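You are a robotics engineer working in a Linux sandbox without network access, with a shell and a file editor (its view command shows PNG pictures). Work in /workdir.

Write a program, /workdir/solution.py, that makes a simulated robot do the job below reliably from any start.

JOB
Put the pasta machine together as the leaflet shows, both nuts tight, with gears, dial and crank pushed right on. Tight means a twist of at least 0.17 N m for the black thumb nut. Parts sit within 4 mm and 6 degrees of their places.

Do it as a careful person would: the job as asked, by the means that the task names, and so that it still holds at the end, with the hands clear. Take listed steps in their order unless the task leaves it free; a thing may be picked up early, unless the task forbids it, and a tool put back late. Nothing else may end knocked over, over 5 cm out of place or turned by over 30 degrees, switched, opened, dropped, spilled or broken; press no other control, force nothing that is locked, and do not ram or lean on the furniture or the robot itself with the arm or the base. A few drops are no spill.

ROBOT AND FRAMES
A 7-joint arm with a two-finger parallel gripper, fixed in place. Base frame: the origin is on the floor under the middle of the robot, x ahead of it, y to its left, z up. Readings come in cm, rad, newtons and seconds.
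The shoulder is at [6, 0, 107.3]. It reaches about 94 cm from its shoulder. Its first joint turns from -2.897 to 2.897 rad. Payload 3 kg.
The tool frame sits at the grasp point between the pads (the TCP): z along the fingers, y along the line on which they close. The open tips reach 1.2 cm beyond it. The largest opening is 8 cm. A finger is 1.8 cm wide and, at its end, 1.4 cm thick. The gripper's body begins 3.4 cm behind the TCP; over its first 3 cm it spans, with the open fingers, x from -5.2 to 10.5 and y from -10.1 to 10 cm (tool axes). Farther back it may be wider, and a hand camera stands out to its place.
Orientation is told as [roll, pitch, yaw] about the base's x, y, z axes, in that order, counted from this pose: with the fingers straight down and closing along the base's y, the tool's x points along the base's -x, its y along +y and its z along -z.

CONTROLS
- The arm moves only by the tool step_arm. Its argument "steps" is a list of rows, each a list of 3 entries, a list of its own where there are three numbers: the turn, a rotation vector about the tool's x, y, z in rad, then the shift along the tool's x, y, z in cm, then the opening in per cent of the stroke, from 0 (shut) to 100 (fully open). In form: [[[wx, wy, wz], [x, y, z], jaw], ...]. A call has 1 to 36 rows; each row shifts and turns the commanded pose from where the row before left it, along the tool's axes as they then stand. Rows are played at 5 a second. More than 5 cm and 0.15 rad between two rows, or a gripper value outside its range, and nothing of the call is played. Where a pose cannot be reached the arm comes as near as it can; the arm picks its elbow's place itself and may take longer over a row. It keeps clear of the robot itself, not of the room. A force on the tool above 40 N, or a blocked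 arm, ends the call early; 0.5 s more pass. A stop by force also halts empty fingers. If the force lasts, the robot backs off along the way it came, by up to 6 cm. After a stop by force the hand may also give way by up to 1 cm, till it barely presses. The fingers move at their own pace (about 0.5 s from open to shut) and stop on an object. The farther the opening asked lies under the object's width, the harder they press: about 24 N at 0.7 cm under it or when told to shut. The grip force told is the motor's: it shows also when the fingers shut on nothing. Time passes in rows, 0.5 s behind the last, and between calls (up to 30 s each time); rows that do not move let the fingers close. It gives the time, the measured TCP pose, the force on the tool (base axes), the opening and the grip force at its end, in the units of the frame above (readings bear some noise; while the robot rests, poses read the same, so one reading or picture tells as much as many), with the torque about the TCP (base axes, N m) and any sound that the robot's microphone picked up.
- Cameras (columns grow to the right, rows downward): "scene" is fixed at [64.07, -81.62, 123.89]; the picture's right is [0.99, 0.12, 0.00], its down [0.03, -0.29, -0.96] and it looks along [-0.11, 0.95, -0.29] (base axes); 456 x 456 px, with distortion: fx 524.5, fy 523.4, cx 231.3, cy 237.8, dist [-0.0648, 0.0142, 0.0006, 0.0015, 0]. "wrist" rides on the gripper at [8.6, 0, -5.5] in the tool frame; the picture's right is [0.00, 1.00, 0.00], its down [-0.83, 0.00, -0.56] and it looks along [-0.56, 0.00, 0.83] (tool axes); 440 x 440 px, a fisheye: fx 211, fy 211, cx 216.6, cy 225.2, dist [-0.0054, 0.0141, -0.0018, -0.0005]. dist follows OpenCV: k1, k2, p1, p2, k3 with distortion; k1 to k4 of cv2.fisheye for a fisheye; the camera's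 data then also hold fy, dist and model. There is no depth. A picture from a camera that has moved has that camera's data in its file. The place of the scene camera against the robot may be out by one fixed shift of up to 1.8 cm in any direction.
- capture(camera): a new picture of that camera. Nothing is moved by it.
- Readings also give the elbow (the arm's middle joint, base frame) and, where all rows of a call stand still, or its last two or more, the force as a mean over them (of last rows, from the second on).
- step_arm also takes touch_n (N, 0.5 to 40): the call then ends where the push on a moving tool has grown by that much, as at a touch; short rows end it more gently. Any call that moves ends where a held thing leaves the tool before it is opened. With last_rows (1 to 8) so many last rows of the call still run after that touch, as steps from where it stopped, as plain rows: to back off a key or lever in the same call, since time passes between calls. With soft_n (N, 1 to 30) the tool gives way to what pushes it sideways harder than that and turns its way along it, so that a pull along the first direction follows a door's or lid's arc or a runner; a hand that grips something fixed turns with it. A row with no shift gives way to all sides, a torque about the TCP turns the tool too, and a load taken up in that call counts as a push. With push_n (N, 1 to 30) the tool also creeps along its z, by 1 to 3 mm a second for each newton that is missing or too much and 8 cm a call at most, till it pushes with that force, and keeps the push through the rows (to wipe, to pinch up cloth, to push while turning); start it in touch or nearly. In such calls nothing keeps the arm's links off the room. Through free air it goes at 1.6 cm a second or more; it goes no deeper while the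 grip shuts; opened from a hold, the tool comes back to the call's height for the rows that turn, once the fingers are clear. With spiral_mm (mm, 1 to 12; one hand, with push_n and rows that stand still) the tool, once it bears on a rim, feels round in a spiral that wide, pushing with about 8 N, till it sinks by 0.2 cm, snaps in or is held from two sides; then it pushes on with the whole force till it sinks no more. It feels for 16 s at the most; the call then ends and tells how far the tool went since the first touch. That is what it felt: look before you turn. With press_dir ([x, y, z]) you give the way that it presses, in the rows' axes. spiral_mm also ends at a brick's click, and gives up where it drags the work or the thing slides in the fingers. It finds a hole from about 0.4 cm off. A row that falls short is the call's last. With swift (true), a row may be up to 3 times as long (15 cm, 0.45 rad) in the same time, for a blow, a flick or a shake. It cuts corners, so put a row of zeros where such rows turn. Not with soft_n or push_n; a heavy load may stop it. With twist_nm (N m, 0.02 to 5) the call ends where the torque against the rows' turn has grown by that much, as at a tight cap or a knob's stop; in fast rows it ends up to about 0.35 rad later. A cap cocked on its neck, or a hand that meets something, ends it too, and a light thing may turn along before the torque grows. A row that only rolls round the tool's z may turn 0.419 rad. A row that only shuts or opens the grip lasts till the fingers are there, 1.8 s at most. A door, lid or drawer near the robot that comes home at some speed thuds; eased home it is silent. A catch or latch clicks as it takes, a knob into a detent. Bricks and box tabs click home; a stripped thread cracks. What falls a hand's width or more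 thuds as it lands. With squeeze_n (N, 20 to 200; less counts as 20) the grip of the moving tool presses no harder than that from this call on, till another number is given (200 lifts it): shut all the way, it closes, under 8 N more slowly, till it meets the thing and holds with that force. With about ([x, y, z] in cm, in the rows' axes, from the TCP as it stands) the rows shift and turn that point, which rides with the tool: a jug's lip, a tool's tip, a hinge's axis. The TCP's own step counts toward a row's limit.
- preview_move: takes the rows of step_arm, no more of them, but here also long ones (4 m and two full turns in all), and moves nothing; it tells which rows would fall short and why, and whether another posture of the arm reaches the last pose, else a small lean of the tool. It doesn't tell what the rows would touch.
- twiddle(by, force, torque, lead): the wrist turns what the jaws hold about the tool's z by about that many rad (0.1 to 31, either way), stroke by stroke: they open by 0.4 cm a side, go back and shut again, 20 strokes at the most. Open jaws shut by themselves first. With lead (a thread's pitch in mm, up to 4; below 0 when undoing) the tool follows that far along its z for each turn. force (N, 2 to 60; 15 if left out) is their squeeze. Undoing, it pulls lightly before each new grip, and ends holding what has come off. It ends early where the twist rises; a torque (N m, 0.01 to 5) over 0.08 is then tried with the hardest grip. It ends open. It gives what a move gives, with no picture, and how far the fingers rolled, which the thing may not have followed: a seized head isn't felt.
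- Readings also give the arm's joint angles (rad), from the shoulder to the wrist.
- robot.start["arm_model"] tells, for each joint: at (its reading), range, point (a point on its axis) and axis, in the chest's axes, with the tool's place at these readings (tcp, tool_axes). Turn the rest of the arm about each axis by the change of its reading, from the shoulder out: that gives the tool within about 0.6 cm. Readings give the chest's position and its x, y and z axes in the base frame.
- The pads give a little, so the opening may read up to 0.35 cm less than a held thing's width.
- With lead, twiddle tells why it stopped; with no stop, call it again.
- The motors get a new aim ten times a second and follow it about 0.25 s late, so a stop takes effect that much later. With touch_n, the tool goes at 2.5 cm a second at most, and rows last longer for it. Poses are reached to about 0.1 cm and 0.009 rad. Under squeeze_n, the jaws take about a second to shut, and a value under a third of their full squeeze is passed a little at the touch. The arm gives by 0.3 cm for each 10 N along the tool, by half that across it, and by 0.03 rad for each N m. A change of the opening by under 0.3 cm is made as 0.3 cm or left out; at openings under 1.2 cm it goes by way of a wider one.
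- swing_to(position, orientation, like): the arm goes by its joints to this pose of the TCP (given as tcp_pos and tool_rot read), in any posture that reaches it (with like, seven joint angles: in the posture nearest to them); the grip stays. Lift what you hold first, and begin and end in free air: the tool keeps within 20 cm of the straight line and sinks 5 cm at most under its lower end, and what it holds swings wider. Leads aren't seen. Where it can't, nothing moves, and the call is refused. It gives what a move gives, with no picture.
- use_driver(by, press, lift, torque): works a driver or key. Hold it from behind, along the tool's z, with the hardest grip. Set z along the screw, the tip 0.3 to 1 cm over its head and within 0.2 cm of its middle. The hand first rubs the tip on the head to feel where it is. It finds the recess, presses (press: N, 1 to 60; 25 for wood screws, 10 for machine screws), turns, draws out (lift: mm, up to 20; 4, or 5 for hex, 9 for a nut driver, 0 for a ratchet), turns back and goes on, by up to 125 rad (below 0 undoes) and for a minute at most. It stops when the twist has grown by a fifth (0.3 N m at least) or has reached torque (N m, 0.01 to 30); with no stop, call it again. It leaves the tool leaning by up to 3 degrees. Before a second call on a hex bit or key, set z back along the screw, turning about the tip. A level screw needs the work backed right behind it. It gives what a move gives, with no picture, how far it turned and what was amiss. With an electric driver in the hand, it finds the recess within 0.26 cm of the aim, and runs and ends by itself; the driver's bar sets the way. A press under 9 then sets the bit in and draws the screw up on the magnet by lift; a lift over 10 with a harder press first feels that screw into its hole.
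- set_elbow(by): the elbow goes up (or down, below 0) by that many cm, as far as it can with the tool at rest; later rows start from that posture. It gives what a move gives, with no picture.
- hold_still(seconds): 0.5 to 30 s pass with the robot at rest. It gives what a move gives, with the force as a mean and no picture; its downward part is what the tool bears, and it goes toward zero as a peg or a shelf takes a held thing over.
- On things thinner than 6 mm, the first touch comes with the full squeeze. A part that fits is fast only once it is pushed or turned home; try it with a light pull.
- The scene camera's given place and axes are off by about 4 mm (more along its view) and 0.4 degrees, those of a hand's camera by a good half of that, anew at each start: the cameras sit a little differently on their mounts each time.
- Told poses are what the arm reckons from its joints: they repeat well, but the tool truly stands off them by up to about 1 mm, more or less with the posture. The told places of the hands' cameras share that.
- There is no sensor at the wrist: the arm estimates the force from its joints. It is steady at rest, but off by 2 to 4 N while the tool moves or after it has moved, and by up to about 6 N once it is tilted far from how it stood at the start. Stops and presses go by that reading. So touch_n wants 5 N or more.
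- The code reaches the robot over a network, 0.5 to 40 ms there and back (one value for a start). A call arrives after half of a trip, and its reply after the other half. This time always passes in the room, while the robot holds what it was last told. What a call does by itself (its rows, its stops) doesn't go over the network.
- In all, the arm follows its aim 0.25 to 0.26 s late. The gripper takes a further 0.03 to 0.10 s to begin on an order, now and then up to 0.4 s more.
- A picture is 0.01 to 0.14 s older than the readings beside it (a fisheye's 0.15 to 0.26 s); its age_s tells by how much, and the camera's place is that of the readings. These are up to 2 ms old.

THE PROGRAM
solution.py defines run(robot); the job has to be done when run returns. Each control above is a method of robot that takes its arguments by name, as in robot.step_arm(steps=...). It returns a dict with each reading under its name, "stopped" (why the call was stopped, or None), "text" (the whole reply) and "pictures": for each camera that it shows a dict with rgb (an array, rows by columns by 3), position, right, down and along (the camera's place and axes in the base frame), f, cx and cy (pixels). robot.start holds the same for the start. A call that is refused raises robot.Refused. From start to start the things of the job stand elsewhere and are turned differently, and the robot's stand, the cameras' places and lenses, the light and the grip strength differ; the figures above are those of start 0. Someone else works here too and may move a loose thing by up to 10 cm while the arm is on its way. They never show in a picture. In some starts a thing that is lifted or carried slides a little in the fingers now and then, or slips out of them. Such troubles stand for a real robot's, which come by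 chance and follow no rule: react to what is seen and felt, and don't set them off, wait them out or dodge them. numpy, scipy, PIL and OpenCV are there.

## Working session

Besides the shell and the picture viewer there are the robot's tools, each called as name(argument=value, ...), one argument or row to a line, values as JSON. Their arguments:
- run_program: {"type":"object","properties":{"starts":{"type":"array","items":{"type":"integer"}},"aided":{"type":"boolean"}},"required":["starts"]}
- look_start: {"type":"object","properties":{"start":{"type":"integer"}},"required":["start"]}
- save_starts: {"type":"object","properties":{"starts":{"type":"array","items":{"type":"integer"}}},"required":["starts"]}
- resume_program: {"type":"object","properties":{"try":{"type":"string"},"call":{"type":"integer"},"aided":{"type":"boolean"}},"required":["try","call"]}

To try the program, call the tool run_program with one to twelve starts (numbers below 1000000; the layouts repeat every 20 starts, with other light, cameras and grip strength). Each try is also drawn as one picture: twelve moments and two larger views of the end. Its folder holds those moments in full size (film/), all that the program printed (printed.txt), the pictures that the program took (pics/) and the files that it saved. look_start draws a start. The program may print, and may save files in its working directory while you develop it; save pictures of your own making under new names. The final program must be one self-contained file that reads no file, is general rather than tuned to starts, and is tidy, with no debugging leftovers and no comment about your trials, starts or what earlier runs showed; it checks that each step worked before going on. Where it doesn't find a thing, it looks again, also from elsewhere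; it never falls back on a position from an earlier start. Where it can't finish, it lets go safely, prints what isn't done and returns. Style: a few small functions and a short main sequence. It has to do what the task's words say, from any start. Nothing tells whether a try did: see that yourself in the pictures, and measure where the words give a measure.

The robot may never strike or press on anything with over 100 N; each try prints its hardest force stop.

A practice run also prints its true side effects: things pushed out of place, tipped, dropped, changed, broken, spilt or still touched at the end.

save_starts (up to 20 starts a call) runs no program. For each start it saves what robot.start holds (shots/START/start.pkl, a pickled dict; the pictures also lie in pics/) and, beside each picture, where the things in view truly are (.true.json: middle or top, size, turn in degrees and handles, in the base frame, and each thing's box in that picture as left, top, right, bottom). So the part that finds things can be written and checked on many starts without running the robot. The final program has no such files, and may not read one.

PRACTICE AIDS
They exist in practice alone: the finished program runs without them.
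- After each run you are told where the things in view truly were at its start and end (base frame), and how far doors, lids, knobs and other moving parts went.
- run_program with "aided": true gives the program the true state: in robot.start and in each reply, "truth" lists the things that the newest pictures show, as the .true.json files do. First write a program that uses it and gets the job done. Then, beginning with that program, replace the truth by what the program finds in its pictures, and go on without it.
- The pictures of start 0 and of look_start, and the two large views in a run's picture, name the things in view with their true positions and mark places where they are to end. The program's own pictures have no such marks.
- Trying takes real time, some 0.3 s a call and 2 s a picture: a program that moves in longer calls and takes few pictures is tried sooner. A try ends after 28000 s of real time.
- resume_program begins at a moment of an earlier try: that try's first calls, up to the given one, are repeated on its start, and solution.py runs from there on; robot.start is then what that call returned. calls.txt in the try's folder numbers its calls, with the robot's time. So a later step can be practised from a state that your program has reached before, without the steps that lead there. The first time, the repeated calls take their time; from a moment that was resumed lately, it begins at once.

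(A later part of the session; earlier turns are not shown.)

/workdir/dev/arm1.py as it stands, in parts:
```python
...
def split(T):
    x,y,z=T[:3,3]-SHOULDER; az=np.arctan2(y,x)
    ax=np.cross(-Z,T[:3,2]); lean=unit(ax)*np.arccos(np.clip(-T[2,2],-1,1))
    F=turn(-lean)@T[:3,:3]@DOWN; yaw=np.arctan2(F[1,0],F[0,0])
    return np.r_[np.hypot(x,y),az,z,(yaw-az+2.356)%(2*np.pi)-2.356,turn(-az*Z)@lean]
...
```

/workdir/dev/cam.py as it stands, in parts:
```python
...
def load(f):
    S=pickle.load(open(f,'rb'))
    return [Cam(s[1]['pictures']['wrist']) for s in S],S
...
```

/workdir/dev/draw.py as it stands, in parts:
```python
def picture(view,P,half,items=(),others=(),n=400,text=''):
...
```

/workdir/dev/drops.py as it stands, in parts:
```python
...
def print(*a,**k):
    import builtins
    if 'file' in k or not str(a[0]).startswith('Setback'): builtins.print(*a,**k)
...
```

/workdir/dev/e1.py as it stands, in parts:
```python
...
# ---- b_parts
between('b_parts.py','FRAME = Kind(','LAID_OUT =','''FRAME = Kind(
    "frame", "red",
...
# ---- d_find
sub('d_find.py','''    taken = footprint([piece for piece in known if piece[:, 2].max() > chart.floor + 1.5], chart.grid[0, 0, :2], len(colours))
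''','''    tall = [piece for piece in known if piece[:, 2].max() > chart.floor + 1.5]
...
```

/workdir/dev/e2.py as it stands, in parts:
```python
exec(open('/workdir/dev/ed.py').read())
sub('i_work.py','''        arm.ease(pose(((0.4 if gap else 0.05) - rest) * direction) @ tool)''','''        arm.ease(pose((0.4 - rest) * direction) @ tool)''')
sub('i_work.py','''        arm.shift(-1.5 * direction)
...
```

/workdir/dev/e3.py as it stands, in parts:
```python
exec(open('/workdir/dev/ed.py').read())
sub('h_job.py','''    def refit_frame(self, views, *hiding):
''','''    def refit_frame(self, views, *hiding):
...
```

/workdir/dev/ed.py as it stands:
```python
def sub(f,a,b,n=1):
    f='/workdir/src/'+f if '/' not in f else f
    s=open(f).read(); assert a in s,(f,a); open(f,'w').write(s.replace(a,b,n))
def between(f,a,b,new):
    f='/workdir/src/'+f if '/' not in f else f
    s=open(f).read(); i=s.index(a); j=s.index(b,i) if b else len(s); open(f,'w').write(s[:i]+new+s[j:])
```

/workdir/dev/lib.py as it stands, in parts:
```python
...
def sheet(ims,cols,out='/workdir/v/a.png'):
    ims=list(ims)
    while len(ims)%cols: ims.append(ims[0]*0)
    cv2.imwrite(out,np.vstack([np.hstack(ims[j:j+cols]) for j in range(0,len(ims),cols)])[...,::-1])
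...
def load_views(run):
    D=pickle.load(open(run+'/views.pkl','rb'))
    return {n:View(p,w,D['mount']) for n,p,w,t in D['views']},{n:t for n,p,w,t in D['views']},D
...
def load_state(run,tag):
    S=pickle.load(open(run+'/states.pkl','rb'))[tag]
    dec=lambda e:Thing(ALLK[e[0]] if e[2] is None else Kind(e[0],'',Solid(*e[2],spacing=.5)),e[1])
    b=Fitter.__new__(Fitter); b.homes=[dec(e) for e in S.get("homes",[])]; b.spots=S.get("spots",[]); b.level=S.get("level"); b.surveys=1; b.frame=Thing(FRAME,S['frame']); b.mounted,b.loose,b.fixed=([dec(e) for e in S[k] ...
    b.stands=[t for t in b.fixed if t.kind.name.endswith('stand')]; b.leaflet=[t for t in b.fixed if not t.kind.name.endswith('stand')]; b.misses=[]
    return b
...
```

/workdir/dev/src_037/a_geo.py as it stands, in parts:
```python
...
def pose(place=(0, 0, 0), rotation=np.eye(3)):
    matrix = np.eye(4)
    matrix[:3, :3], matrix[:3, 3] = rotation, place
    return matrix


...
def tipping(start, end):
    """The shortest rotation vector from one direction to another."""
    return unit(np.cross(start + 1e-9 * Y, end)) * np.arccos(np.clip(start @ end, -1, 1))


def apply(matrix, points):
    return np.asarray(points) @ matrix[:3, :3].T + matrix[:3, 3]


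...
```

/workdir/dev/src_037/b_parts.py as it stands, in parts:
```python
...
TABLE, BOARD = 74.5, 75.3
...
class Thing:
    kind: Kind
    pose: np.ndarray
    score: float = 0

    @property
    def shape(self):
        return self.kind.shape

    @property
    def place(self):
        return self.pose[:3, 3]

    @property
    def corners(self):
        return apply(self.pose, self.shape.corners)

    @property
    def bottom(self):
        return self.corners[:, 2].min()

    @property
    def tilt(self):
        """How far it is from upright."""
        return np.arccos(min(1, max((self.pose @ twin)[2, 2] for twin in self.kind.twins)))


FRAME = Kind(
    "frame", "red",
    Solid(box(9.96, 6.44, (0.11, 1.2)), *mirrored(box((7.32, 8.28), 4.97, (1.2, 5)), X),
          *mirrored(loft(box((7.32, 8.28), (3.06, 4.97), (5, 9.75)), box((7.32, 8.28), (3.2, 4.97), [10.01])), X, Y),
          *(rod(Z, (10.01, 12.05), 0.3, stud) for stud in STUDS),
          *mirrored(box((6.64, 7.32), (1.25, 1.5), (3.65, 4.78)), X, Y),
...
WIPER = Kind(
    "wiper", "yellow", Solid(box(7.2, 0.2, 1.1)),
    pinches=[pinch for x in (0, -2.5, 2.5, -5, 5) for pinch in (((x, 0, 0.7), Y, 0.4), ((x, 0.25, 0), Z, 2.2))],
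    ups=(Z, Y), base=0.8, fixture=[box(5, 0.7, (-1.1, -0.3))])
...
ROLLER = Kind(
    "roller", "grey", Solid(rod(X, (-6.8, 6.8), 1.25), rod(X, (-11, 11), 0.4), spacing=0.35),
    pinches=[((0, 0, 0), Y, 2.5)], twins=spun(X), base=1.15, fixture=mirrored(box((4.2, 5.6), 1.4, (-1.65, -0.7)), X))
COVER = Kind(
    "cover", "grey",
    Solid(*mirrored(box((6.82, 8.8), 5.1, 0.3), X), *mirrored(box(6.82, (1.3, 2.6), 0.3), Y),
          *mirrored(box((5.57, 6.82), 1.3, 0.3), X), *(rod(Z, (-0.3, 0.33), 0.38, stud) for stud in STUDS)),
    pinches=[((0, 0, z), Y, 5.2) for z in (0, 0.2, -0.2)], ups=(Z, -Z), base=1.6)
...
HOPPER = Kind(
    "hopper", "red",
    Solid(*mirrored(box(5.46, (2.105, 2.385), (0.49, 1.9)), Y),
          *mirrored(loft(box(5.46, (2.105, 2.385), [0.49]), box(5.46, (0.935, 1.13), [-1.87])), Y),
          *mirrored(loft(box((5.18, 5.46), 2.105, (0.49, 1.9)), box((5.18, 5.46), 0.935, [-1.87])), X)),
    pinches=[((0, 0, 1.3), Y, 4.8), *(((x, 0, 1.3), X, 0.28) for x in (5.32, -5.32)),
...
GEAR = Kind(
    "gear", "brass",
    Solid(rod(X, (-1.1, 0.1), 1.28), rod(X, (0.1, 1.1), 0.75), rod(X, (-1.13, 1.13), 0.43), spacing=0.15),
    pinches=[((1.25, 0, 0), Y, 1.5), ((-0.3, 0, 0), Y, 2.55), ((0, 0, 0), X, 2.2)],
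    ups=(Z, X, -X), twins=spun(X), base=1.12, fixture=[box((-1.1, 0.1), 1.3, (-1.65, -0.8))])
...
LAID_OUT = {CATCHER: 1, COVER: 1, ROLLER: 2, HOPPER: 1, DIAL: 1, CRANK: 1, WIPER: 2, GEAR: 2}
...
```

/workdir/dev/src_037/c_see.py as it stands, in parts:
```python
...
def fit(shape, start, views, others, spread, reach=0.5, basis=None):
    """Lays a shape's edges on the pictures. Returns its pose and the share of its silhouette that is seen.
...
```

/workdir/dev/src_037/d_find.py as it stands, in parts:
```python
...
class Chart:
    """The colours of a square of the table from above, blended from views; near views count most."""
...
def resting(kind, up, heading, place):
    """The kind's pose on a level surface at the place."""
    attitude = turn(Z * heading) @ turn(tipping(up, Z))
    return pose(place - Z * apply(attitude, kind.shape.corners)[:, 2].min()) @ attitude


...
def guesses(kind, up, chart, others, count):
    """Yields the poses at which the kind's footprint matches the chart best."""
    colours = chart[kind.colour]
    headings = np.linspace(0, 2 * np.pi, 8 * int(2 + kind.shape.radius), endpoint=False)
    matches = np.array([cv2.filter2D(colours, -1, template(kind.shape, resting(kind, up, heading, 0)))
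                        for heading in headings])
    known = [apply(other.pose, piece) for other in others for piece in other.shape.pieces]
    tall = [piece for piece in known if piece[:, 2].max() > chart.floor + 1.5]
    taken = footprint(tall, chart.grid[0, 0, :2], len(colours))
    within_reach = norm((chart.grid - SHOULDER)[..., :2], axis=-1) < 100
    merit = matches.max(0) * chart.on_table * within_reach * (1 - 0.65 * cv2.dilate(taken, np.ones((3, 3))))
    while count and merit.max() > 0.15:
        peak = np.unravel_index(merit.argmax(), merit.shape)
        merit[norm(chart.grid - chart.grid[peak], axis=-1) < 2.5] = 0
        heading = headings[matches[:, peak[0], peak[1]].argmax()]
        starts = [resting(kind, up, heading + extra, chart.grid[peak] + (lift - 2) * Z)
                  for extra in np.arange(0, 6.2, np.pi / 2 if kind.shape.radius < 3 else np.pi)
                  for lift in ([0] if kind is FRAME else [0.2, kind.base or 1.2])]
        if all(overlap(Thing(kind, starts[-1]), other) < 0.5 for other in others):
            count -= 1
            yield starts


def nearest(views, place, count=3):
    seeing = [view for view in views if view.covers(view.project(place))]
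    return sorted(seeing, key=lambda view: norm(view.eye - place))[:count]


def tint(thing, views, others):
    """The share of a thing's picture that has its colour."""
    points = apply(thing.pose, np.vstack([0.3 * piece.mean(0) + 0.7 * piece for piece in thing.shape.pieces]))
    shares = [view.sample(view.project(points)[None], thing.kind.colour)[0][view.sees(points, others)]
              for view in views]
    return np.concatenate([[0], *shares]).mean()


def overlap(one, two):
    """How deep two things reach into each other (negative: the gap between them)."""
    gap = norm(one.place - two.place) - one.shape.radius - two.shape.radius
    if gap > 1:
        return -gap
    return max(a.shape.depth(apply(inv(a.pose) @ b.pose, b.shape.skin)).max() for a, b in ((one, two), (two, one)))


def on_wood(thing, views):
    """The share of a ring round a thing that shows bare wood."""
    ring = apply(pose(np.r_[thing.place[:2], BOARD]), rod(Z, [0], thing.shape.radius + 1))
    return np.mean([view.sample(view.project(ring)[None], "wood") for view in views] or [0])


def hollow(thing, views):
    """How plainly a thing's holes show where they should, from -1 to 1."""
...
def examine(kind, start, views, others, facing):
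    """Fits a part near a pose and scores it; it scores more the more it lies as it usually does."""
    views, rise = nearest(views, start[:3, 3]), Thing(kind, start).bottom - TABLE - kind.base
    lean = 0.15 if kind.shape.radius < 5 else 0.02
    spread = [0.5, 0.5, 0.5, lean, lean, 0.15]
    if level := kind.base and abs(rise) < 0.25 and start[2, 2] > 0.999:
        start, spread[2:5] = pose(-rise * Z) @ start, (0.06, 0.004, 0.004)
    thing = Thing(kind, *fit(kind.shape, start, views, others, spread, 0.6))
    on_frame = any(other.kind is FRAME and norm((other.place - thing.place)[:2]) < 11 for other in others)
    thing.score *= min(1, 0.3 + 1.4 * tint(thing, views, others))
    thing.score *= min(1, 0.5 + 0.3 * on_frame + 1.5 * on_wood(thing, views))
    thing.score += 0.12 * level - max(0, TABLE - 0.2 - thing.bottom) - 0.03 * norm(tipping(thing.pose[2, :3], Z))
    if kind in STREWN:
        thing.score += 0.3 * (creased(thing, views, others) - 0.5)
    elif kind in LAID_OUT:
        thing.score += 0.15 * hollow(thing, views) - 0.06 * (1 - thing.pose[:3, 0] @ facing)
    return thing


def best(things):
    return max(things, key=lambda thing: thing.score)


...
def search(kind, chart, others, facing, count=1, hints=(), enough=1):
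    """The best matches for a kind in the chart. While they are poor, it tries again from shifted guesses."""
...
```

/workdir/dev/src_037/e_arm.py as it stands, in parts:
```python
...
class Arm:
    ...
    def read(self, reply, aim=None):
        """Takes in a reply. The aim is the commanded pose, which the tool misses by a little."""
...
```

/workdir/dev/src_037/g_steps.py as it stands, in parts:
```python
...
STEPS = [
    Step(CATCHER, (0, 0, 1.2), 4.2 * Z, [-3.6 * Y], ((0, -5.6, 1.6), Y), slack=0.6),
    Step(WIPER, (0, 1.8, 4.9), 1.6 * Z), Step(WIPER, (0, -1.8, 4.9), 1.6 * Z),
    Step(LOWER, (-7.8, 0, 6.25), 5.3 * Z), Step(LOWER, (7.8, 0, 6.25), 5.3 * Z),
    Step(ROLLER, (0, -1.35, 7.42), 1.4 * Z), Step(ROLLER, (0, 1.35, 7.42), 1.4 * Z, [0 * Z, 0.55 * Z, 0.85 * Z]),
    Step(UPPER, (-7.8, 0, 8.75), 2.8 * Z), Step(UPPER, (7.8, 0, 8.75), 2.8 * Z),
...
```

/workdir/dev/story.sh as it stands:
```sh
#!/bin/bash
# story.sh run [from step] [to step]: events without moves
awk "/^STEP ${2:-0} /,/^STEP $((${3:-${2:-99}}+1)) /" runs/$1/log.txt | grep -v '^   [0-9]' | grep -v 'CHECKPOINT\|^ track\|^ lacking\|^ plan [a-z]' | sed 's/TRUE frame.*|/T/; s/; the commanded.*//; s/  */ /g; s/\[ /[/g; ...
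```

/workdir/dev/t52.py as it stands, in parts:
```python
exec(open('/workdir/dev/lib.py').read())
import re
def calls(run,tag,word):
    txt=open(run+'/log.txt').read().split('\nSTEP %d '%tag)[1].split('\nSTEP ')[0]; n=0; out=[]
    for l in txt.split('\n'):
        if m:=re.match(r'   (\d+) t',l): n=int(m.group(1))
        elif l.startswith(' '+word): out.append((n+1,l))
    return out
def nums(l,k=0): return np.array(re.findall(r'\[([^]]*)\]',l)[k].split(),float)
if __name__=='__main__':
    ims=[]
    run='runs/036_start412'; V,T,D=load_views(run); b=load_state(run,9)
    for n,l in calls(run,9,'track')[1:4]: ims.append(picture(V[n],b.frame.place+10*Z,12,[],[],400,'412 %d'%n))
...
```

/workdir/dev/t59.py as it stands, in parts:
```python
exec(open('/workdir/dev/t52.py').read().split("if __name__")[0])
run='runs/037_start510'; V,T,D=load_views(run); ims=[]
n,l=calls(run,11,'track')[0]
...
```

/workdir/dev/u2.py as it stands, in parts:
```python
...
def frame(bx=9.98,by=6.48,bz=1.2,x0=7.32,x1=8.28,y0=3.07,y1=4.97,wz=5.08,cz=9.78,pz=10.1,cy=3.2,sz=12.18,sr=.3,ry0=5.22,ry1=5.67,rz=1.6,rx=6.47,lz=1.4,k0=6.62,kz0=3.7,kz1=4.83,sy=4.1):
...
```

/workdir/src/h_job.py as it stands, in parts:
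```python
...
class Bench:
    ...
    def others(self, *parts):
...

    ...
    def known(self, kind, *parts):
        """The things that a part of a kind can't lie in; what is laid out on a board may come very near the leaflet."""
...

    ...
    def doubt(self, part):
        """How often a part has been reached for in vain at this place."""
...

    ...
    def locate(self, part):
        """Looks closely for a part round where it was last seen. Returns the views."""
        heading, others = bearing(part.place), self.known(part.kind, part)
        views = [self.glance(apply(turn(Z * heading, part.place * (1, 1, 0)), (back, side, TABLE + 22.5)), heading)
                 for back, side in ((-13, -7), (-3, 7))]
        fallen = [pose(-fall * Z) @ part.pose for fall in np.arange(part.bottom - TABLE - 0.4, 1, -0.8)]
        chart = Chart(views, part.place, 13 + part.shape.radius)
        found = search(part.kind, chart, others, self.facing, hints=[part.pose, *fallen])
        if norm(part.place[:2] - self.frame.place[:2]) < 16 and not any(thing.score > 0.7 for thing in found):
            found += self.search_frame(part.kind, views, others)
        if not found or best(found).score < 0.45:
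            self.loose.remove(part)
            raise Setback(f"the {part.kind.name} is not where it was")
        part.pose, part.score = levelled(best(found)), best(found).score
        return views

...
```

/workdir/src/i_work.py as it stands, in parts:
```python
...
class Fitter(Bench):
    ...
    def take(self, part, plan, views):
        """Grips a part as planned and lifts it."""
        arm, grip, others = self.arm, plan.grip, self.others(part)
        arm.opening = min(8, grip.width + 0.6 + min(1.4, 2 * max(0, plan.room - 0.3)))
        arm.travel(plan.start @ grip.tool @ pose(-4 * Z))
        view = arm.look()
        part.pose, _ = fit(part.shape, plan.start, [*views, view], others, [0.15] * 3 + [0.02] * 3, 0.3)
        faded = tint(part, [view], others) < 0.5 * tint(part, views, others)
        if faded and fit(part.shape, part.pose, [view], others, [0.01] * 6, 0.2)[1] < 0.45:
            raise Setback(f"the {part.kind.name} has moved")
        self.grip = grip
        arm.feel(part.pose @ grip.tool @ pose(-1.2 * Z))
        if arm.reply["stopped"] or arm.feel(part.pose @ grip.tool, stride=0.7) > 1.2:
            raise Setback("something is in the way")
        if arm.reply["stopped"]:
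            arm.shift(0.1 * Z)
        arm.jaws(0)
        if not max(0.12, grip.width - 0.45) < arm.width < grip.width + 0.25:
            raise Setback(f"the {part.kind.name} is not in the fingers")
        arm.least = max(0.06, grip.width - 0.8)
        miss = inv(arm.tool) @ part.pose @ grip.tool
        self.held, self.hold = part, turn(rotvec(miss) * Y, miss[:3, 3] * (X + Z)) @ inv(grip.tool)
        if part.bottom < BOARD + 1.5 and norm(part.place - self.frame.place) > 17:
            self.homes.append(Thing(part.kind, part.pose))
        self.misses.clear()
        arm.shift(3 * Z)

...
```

```bash
cd /workdir; dev/story.sh 037_start507 2 2; dev/story.sh 037_start516 2 2; cat > dev/t60.py <<'E'
exec(open('/workdir/dev/t52.py').read().split("if __name__")[0])
ims=[]
for r in ('507','516'):
    run='runs/037_start'+r; V,T,D=load_views(run); ns=sorted(V); b=load_state(run,1)
    (n,l),(m,_)=calls(run,1,'locate')[0],calls(run,1,'SETBACK')[0]
    views=[V[k] for k in ns[ns.index(n)-1:ns.index(n)+1]]; p=min((t for t in b.loose if t.kind is WIPER),key=lambda t:norm(t.place-nums(l))); others=b.others(p)
    a=search(WIPER,Chart(views,nums(l),20),b.known(WIPER,p),b.facing,hints=[p.pose])[0]
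    P,s=fit(WIPER.shape,a.pose,views+[V[m]],others,[.15]*3+[.02]*3,.3); q=Thing(WIPER,P)
    print(r,p.place,a.place,a.score,'tints',tint(q,[V[m]],others),tint(q,views,others),'fit',fit(WIPER.shape,P,[V[m]],others,[.01]*6,.2)[1])
    ims+=[picture(v,a.place,9,[(WIPER.shape,P)],[],400,r) for v in (views[1],V[m])]
run='runs/037_start500'; V,T,D=load_views(run); ns=sorted(V); b=load_state(run,13)
p=min((t for t in b.loose if t.kind is GEAR),key=lambda t:norm(t.place-(56,18,77)))
for n,l in calls(run,13,'locate')[1:3]:
    views=[V[k] for k in ns[ns.index(n)-1:ns.index(n)+1]]
    a=search(GEAR,Chart(views,nums(l),14.7),b.known(GEAR,p),b.facing)[0]; print(a.place,a.score,a.pose[:3,0])
    ims+=[picture(v,nums(l),3.5,[(GEAR.shape,a.pose)],[],400,'500 %d'%n) for v in views]
sheet(ims,4)
E
python3 dev/t60.py
```

```text
STEP 2 wiper
 locate wiper [36.18 69.27 76.4 ] sc 0.85 tilt 0.0
 INSPECT wiper off [0.04 0.01 0.03] [0.2 -0.1 0.4] sc 0.81 0.73 [53.52 40.53 74.43] 
STEP 3 lower bearing
STEP 2 wiper
 locate wiper [31.33 58.94 76.43] sc 0.94 tilt 0.0
 INSPECT wiper off [0.06 0.03 0.03] [0.1 -0. -0.1] sc 0.87 0.85 [53.27 29.91 74.56] 
STEP 3 lower bearing
507 [36.169 69.231 76.414] [36.213 69.251 76.382] 0.781281200954805 tints 0.5852931241194407 0.680361303870621 fit 0.4147685605457068
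516 [31.352 58.873 76.437] [31.391 58.901 76.362] 0.8260378092561645 tints 0.3033191315415833 0.6244309479370713 fit 0.435343342841031
[55.115 26.638 76.912] 0.6081920537089496 [ 0.612 -0.791 -0.   ]
[55.033 26.651 76.89 ] 0.6540343009906799 [ 0.637 -0.77   0.   ]
```

View /workdir/v/a.png

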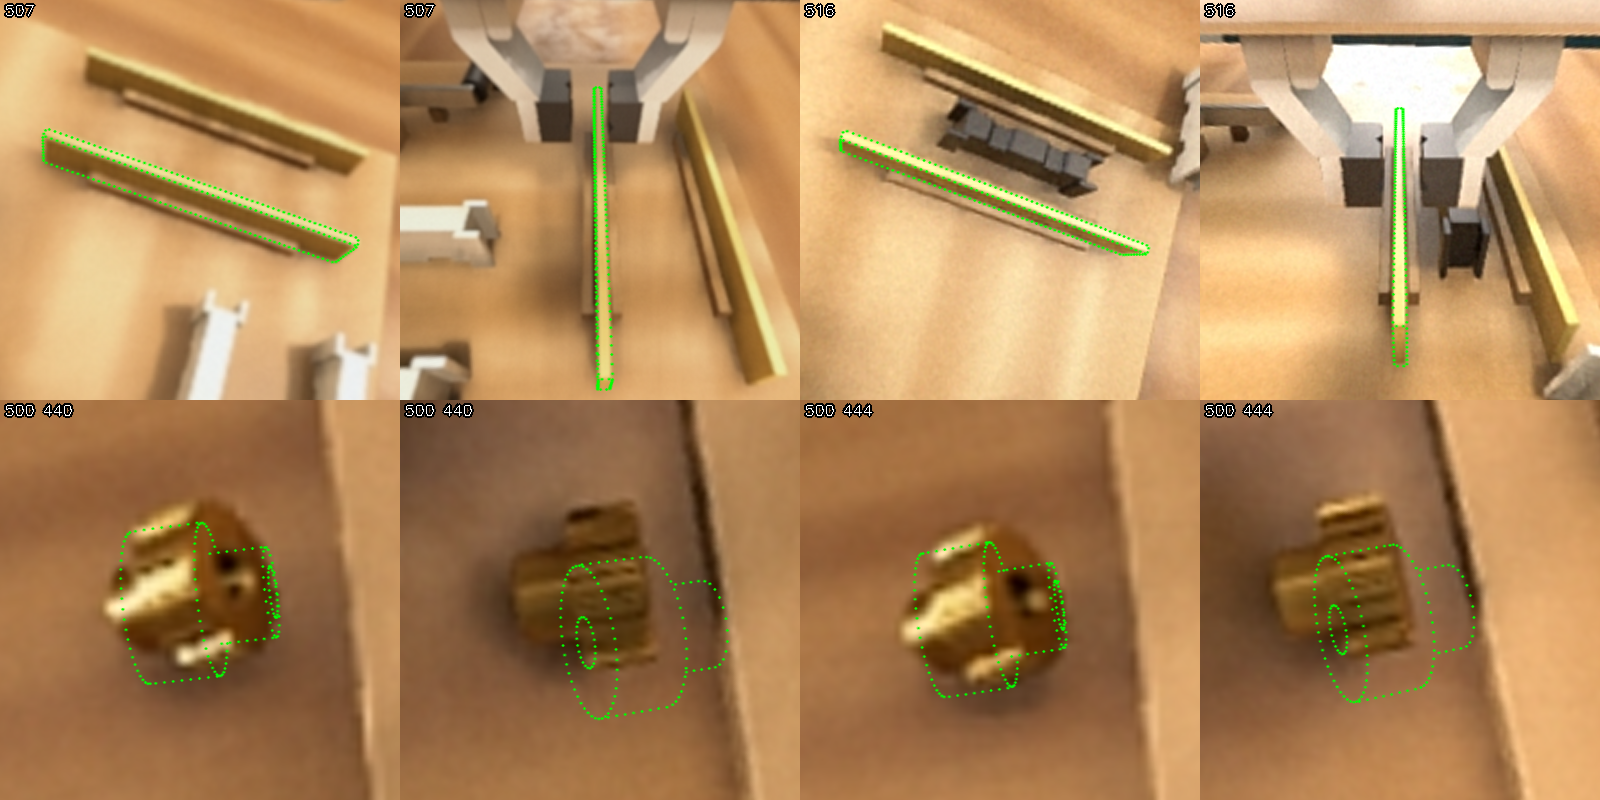

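```bash
cd /workdir; cat > dev/e4.py <<'E'
exec(open('/workdir/dev/ed.py').read())
sub('i_work.py','''        faded = tint(part, [view], others) < 0.5 * tint(part, views, others)
''','''        faded = self.doubt(part) < 2 and tint(part, [view], others) < 0.5 * tint(part, views, others)
''')
between('d_find.py','        starts = [resting(kind, up, heading + extra','def nearest(','''        extras = np.arange(0, 6.2, np.pi / 2 if kind.shape.radius < 3 else np.pi)
        groups = [[resting(kind, up, heading + extra, chart.grid[peak] + (lift - 2) * Z) for extra in extras]
                  for lift in ([0] if kind is FRAME else [0.2, kind.base or 1.2])]
        if all(overlap(Thing(kind, groups[-1][-1]), other) < 0.5 for other in others):
            count -= 1
            yield from groups


''')
sub('d_find.py','''    """Yields the poses at which the kind's footprint matches the chart best."""''','''    """Yields groups of poses, on the table and raised, where the kind's footprint matches the chart best."""''')
E
cp -r src dev/src_038; python3 dev/e4.py; cat > dev/t61.py <<'E'
exec(open('/workdir/dev/t52.py').read().split("if __name__")[0])
ims=[]
run='runs/037_start500'; V,T,D=load_views(run); ns=sorted(V); b=load_state(run,13)
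p=min((t for t in b.loose if t.kind is GEAR),key=lambda t:norm(t.place-(56,18,77)))
for n,l in calls(run,13,'locate')[1:4]:
    views=[V[k] for k in ns[ns.index(n)-1:ns.index(n)+1]]; t0=time.time()
    a=search(GEAR,Chart(views,nums(l),14.7),b.known(GEAR,p),b.facing)[0]; print(a.place,a.score,a.pose[:3,0],tint(a,views,[]),on_wood(a,views),time.time()-t0)
    ims+=[picture(v,nums(l),3.5,[(GEAR.shape,a.pose)],[],300,'500 %d'%n) for v in views]
sheet(ims,6)
E
python3 dev/t61.py; cat dev/t55.py
```

```text
[55.115 26.638 76.912] 0.6081920537089496 [ 0.612 -0.791 -0.   ] 0.5210595225162692 0.9467077 9.844942331314087
[55.033 26.651 76.89 ] 0.6540343009906799 [ 0.637 -0.77   0.   ] 0.5579410729239772 0.8798272 9.68226671218872
[62.098 36.75  75.906] 0.7291485196205818 [0.2   0.979 0.043] 0.6311299597482597 0.93003803 10.46733808517456
# survey regression against the stored (validated) surveys
exec(open('/workdir/dev/lib.py').read())
for run in sys.argv[1:]:
    t0=time.time(); V,T,D=load_views(run); S=allstates(run); b=load_state(run,0); old=list(b.loose); views=[V[n] for n in sorted(V) if n<S[0]['call']][-10:]
    b.take_stock(Chart(views,b.frame.place,60)); bad=[]
    for p in old:
        q=min((t for t in b.loose if t.kind is p.kind),key=lambda t:norm(t.place-p.place),default=None)
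        if q is None or norm(q.place-p.place)>1.2 or abs(q.tilt-p.tilt)>.6: bad.append((p.kind.name,p.place,round(p.tilt,1),q and (q.place,round(q.tilt,1),round(q.score,2))))
    print(run[-3:],len(old),len(b.loose),'min %.2f %s'%min((t.score,t.kind.name) for t in b.loose),bad,'%.0fs'%(time.time()-t0),flush=True)
```

View /workdir/v/a.png

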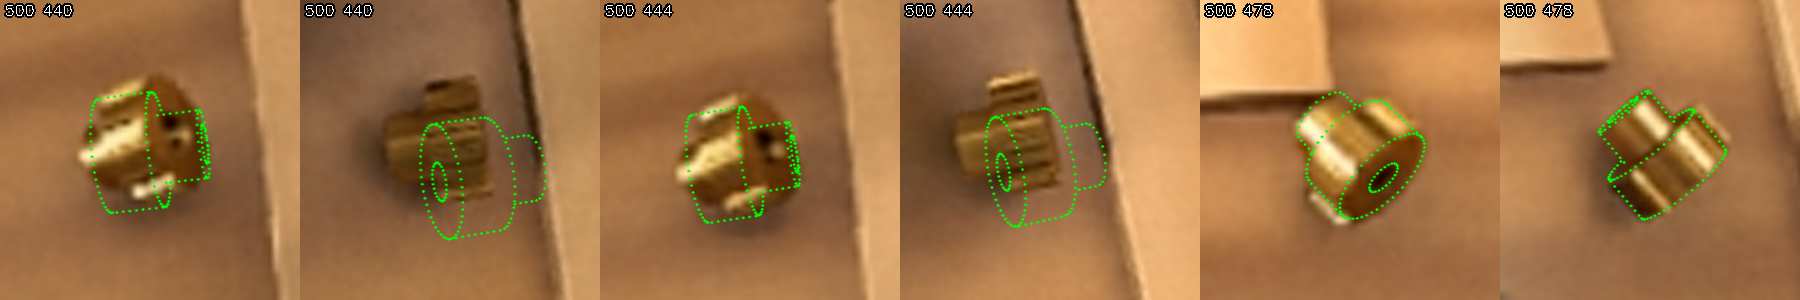

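```bash
cd /workdir; cat > dev/t62.py <<'E'
exec(open('/workdir/dev/t52.py').read().split("if __name__")[0])
ims=[]
for r in ('514','519','517'):
    run='runs/037_start'+r; V,T,D=load_views(run); ns=sorted(V); b=load_state(run,12)
    n,l=calls(run,12,'locate')[0]; i=ns.index(n)
    ims+=[picture(V[k],nums(l),7.5,[],[],380,'%s %d'%(r,k)) for k in ns[i-1:i+2]]
    n,l=calls(run,12,'INSPECT')[0]; i=ns.index(n)
    ims+=[picture(V[ns[i-1]],b.frame.place+11.7*Z,7.5,[],[],380,r)]
sheet(ims,4)
E
python3 dev/t62.py; ls shots | head -3; python3 - <<'E'
import json,glob
for s in ('14','19','17'):
    f=glob.glob('/workdir/shots/%s/pics/*scene.true.json'%s)
    if f: print([t for t in (lambda d:d if isinstance(d,list) else d.get('things',d))(json.load(open(f[0]))) if 'hopper' in t['name']])
E
```

```text
0
1
10
[{'name': 'feed hopper', 'centre': [66.3, -13.0, 77.2], 'size': [11.0, 4.8, 3.8], 'yaw': 88.0, 'tilt': 0, 'foot_top_z': [75.3, 79.1], 'box': [180, 199, 221, 231]}]
[{'name': 'feed hopper', 'centre': [51.9, 47.5, 77.2], 'size': [11.0, 4.8, 3.8], 'yaw': 130.0, 'tilt': 0, 'foot_top_z': [75.3, 79.1], 'box': [214, 222, 257, 246]}]
[{'name': 'feed hopper', 'centre': [56.2, 47.7, 77.2], 'size': [11.0, 4.8, 3.8], 'yaw': -45.0, 'tilt': 0, 'foot_top_z': [75.3, 79.1], 'box': [273, 246, 317, 275]}]
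```

View /workdir/v/a.png

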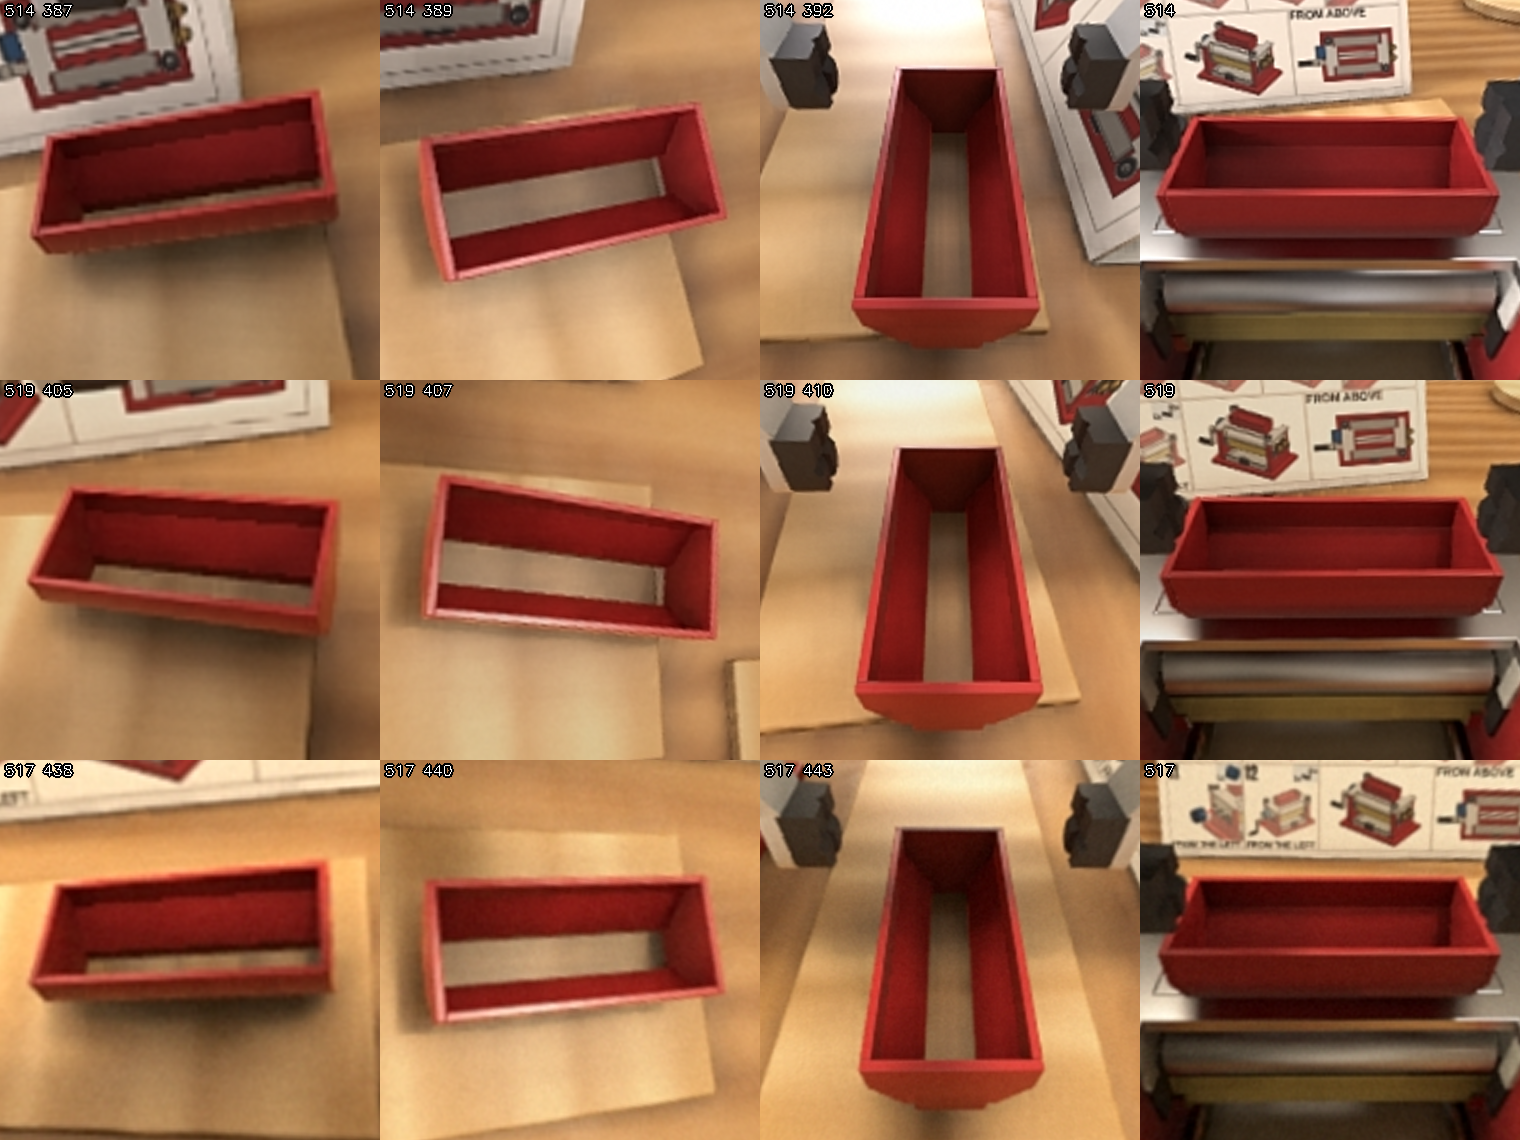

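```bash
cd /workdir; cat > dev/t63.py <<'E'
exec(open('/workdir/dev/t52.py').read().split("if __name__")[0])
ims=[]
for r in ('514','519','500'):
    run='runs/037_start'+r; V,T,D=load_views(run); ns=sorted(V); b=load_state(run,15)
    n,l=calls(run,14,'locate')[0]; i=ns.index(n)
    ims+=[picture(V[k],nums(l),2.6,[],[],300,'%s %d'%(r,k)) for k in ns[i-1:i+2]]
    n,l=calls(run,14,'INSPECT')[-1]; i=ns.index(n)
    ims+=[picture(V[k],apply(b.frame.pose,(9.55,0,7.42)),3.8,[],[],300,r) for k in ns[i-1:i+1]]
sheet(ims,5)
E
python3 dev/t63.py; ls v | head -50; ls *.md notes* 2>/dev/null
```

```text
a.png
all0.png
all12.png
b.png
c.png
leaf0.png
leaf1.png
leaf2.png
m1.png
m2.png
```

View /workdir/v/a.png

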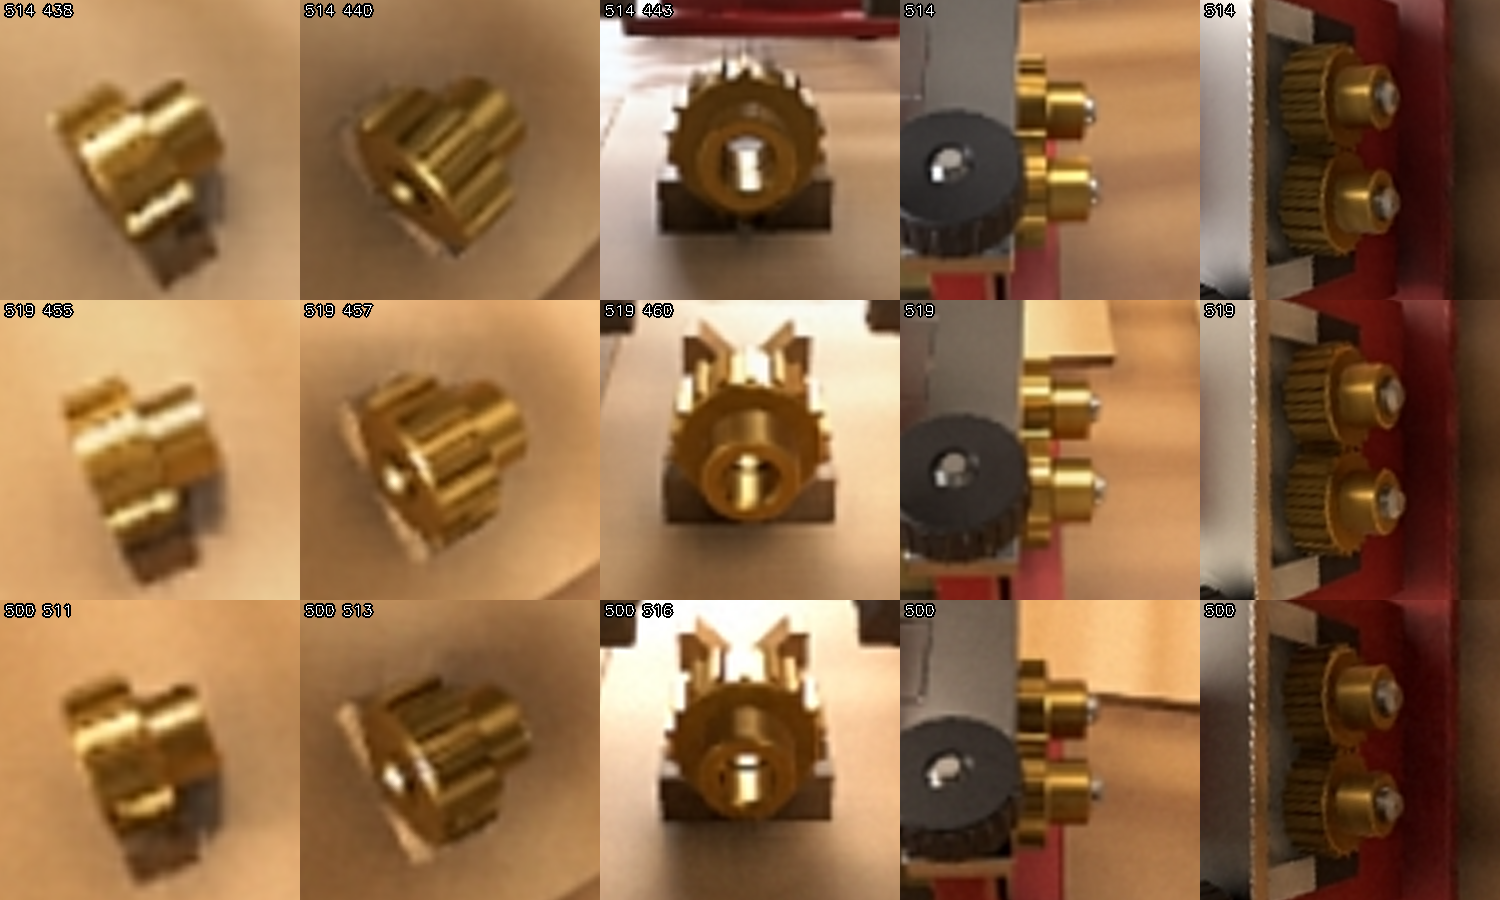

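```bash
cd /workdir; cp dev/src_038/d_find.py src/d_find.py; cat > dev/e5.py <<'E'
exec(open('/workdir/dev/ed.py').read())
sub('b_parts.py','''    score: float = 0
''','''    score: float = 0            # how well it matched the pictures
    lifted: bool = False
''')
sub('i_work.py','''        self.misses.clear()
''','''        part.lifted = True
        self.misses.clear()
''')
sub('d_find.py','''    """Fits a part near a pose and scores it; it scores more the more it lies as it usually does."""''',
 '''    """Fits a part near a pose and scores it. Given a facing, it scores more the more it lies as laid out."""''')
sub('d_find.py','''    thing.score += 0.12 * level - max(0, TABLE - 0.2 - thing.bottom) - 0.03 * norm(tipping(thing.pose[2, :3], Z))
''','''    thing.score -= max(0, TABLE - 0.2 - thing.bottom) + 0.03 * norm(tipping(thing.pose[2, :3], Z))
''')
sub('d_find.py','''        thing.score += 0.15 * hollow(thing, views) - 0.06 * (1 - thing.pose[:3, 0] @ facing)
''','''        thing.score += 0.15 * hollow(thing, views) + (0.12 * level - 0.06) * norm(facing)
        thing.score += 0.06 * thing.pose[:3, 0] @ facing
''')
sub('h_job.py','''found = search(part.kind, chart, others, self.facing, hints=[part.pose, *fallen])''','''found = search(part.kind, chart, others, self.facing * (not part.lifted), hints=[part.pose, *fallen])''')
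E
python3 dev/e5.py; sed -n '/^def examine/,/^def best/p' src/d_find.py; cat > dev/t64.py <<'E'
# every locate after a slip in recorded runs: with and without the laid-out prior
exec(open('/workdir/dev/t52.py').read().split("if __name__")[0])
ims=[]
for run in sys.argv[2:]:
    txt=open(run+'/log.txt').read(); V=None; slipped=False; n=0
    for l in txt.split('\n'):
        if l.startswith('STEP'): step=int(l.split()[1]); slipped=False
        if m:=re.match(r'   (\d+) t',l): n=int(m.group(1))
        if 'slipped' in l: slipped=True
        if l.startswith(' locate') and slipped and (K:=(STEPS+STEPS[-5:])[step].kind) in LAID_OUT:
            slipped=False
            if V is None: V,T,D=load_views(run); ns=sorted(V)
            b=load_state(run,step); i=ns.index(n+1); views=[V[k] for k in ns[i-1:i+1]]
            mine=[t for t in b.loose if t.kind is K]; others=b.known(K,*mine); res=[]
            for f in (b.facing,0*X):
                a=search(K,Chart(views,nums(l),6+K.shape.radius),others,f); res.append(a[0] if a else None)
            a,c=res; same=a and c and norm(a.place-c.place)<.3 and abs(a.tilt-c.tilt)<.3 and (a.pose[:3,0]@c.pose[:3,0]>.9 or K in (ROLLER,WIPER,COVER,HOPPER))
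            print(run[-3:],step,K.name,nums(l),*['%s %.2f t%.1f'%(t.place.round(1),t.score,t.tilt) if t else None for t in res],'' if same else 'DIFF',flush=True)
            if not same and a and c: ims+=[picture(v,a.place,K.shape.radius+1.5,[(K.shape,t.pose)],[],300,run[-3:]+' %d'%step) for t in res for v in views]
if ims: sheet(ims,4,sys.argv[1])
E
(timeout 570 python3 dev/t64.py v/a.png runs/037_start500 runs/037_start506 runs/037_start516 runs/036_start40[0127] > /tmp/a.txt 2>&1 & timeout 570 python3 dev/t64.py v/b.png runs/036_start41* > /tmp/b.txt 2>&1; wait); cat /tmp/a.txt /tmp/b.txt
```

```text
def examine(kind, start, views, others, facing):
    """Fits a part near a pose and scores it. Given a facing, it scores more the more it lies as laid out."""
    views, rise = nearest(views, start[:3, 3]), Thing(kind, start).bottom - TABLE - kind.base
    lean = 0.15 if kind.shape.radius < 5 else 0.02
    spread = [0.5, 0.5, 0.5, lean, lean, 0.15]
    if level := kind.base and abs(rise) < 0.25 and start[2, 2] > 0.999:
        start, spread[2:5] = pose(-rise * Z) @ start, (0.06, 0.004, 0.004)
    thing = Thing(kind, *fit(kind.shape, start, views, others, spread, 0.6))
    on_frame = any(other.kind is FRAME and norm((other.place - thing.place)[:2]) < 11 for other in others)
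    thing.score *= min(1, 0.3 + 1.4 * tint(thing, views, others))
    thing.score *= min(1, 0.5 + 0.3 * on_frame + 1.5 * on_wood(thing, views))
    thing.score -= max(0, TABLE - 0.2 - thing.bottom) + 0.03 * norm(tipping(thing.pose[2, :3], Z))
    if kind in STREWN:
        thing.score += 0.3 * (creased(thing, views, others) - 0.5)
    elif kind in LAID_OUT:
        thing.score += 0.15 * hollow(thing, views) + (0.12 * level - 0.06) * norm(facing)
        thing.score += 0.06 * thing.pose[:3, 0] @ facing
    return thing


def best(things):
500 13 gear [55.39 27.29 75.73] [55.4 27.1 76.9] 0.62 t0.0 [55.4 27.6 75.8] 0.80 t0.4 DIFF
500 16 crank [21.56 64.68 76.23] [21.6 64.7 76.2] 0.87 t0.0 [21.6 64.7 76.2] 0.88 t0.0 
506 0 flour catcher [62.45 55.04 75.36] [62.5 55.  75.4] 1.02 t0.0 [62.5 55.1 75.1] 0.92 t0.0 DIFF
516 16 crank [31.26 50.72 76.13] [31.3 50.7 76.1] 0.87 t0.0 [31.3 50.7 76.1] 0.87 t0.0 
400 0 flour catcher [41.39 41.39 76.5 ] None [41.4 41.5 75.7] 0.83 t0.0 DIFF
400 9 cover [66.5  20.25 76.26] [66.5 20.3 76.3] 1.03 t0.0 [66.5 20.3 76.3] 0.91 t0.0 
400 13 gear [56.04 18.79 76.89] [56.  18.8 76.9] 1.04 t0.0 [56.  18.8 76.9] 0.92 t0.0 
400 15 dial [33.69 54.05 76.  ] [33.7 54.1 76. ] 0.71 t0.0 [33.7 54.1 76. ] 0.82 t0.0 DIFF
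400 16 crank [17.13 66.08 76.83] [17.1 66.1 76.8] 0.85 t0.0 [17.1 66.1 76.8] 0.85 t0.0 
401 0 flour catcher [ 35.91 -23.26  78.96] None None DIFF
401 6 roller [ 37.1  -37.3   75.64] [ 37.1 -37.3  75.6] 0.74 t0.1 [ 37.1 -37.3  75.6] 0.76 t0.1 
401 12 hopper [ 44.2  -45.73  77.16] [ 44.2 -45.7  77.2] 0.95 t0.0 [ 44.2 -45.8  77.1] 0.86 t0.0 
401 13 gear [ 21.4  -38.53  75.57] [ 21.4 -38.5  75.6] 0.78 t1.5 [ 21.4 -38.5  75.6] 0.84 t1.5 
401 14 gear [ 21.49 -38.53  75.54] [ 21.5 -38.5  75.5] 0.68 t1.5 [ 21.5 -38.5  75.5] 0.74 t1.5 
401 15 dial [ 48.98 -20.4   77.19] [ 49.6 -20.2  76.3] 0.76 t0.4 [ 49.6 -20.1  76.5] 0.80 t0.1 DIFF
401 16 crank [61.5   1.08 76.93] [61.5  1.1 76.9] 0.85 t0.1 [61.5  1.1 76.9] 0.86 t0.1 
402 0 flour catcher [40.45 40.17 75.88] [40.6 40.3 75.7] 0.79 t0.2 None DIFF
402 15 dial [23.34 41.79 75.73] [23.3 41.8 75.7] 0.78 t1.5 [23.3 41.8 75.7] 0.84 t1.5 
402 16 crank [24.03 37.36 76.52] [24.  37.4 76.5] 0.85 t0.3 [24.  37.4 76.5] 0.85 t0.3 
407 2 wiper [50.62 48.66 85.67] [50.6 58.  76.2] 0.73 t1.7 [50.5 58.  76.3] 0.69 t1.7 
407 12 hopper [67.62 48.34 77.17] [67.6 48.3 77.2] 0.94 t1.1 [67.6 48.3 77.2] 0.94 t1.1 
407 15 dial [27.38 59.46 76.87] [27.4 59.4 77. ] 0.88 t0.0 [27.4 59.5 76.8] 0.81 t0.0 DIFF
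407 16 crank [43.56 52.61 76.48] [43.9 52.5 76.4] 0.60 t0.0 [43.9 52.5 76.4] 0.64 t0.0 
412 9 cover [39.   24.51 75.28] [39.  24.5 75.3] 0.82 t0.0 [39.  24.5 75.3] 0.82 t0.0 
413 1 wiper [84.23 18.03 76.4 ] [80.2 34.1 76.4] 0.83 t0.0 [80.2 34.1 75.8] 0.77 t0.1 DIFF
413 9 cover [ 64.93 -14.58  75.67] [ 64.9 -14.6  75.7] 0.76 t0.1 [ 64.9 -14.6  75.7] 0.76 t0.1 
413 14 gear [ 56.09 -28.9   77.26] [ 56.1 -28.9  77.2] 0.79 t0.1 [ 56.2 -29.   76.3] 0.63 t0.1 DIFF
413 15 dial [60.79 35.07 76.94] [60.8 35.  76.9] 0.86 t0.0 [60.8 35.  76.9] 0.88 t0.0 
414 12 hopper [62.04 -9.45 77.19] [62.  -9.4 77.2] 0.95 t0.0 [62.  -9.4 77.2] 0.84 t0.0 
416 0 flour catcher [50.06 27.04 75.78] None None DIFF
416 1 wiper [42.24 50.19 76.03] [42.2 50.2 76. ] 0.87 t0.0 [42.2 50.2 76. ] 0.87 t0.0 
416 2 wiper [52.45 31.48 82.41] None None DIFF
417 9 cover [58.41 20.1  76.42] [58.4 20.1 76.4] 0.98 t0.0 [58.4 20.1 76.4] 0.86 t0.0 
417 15 dial [11.11 59.81 77.16] [11.1 59.8 77.2] 0.98 t0.0 [11.1 59.8 77. ] 1.00 t0.1 
```

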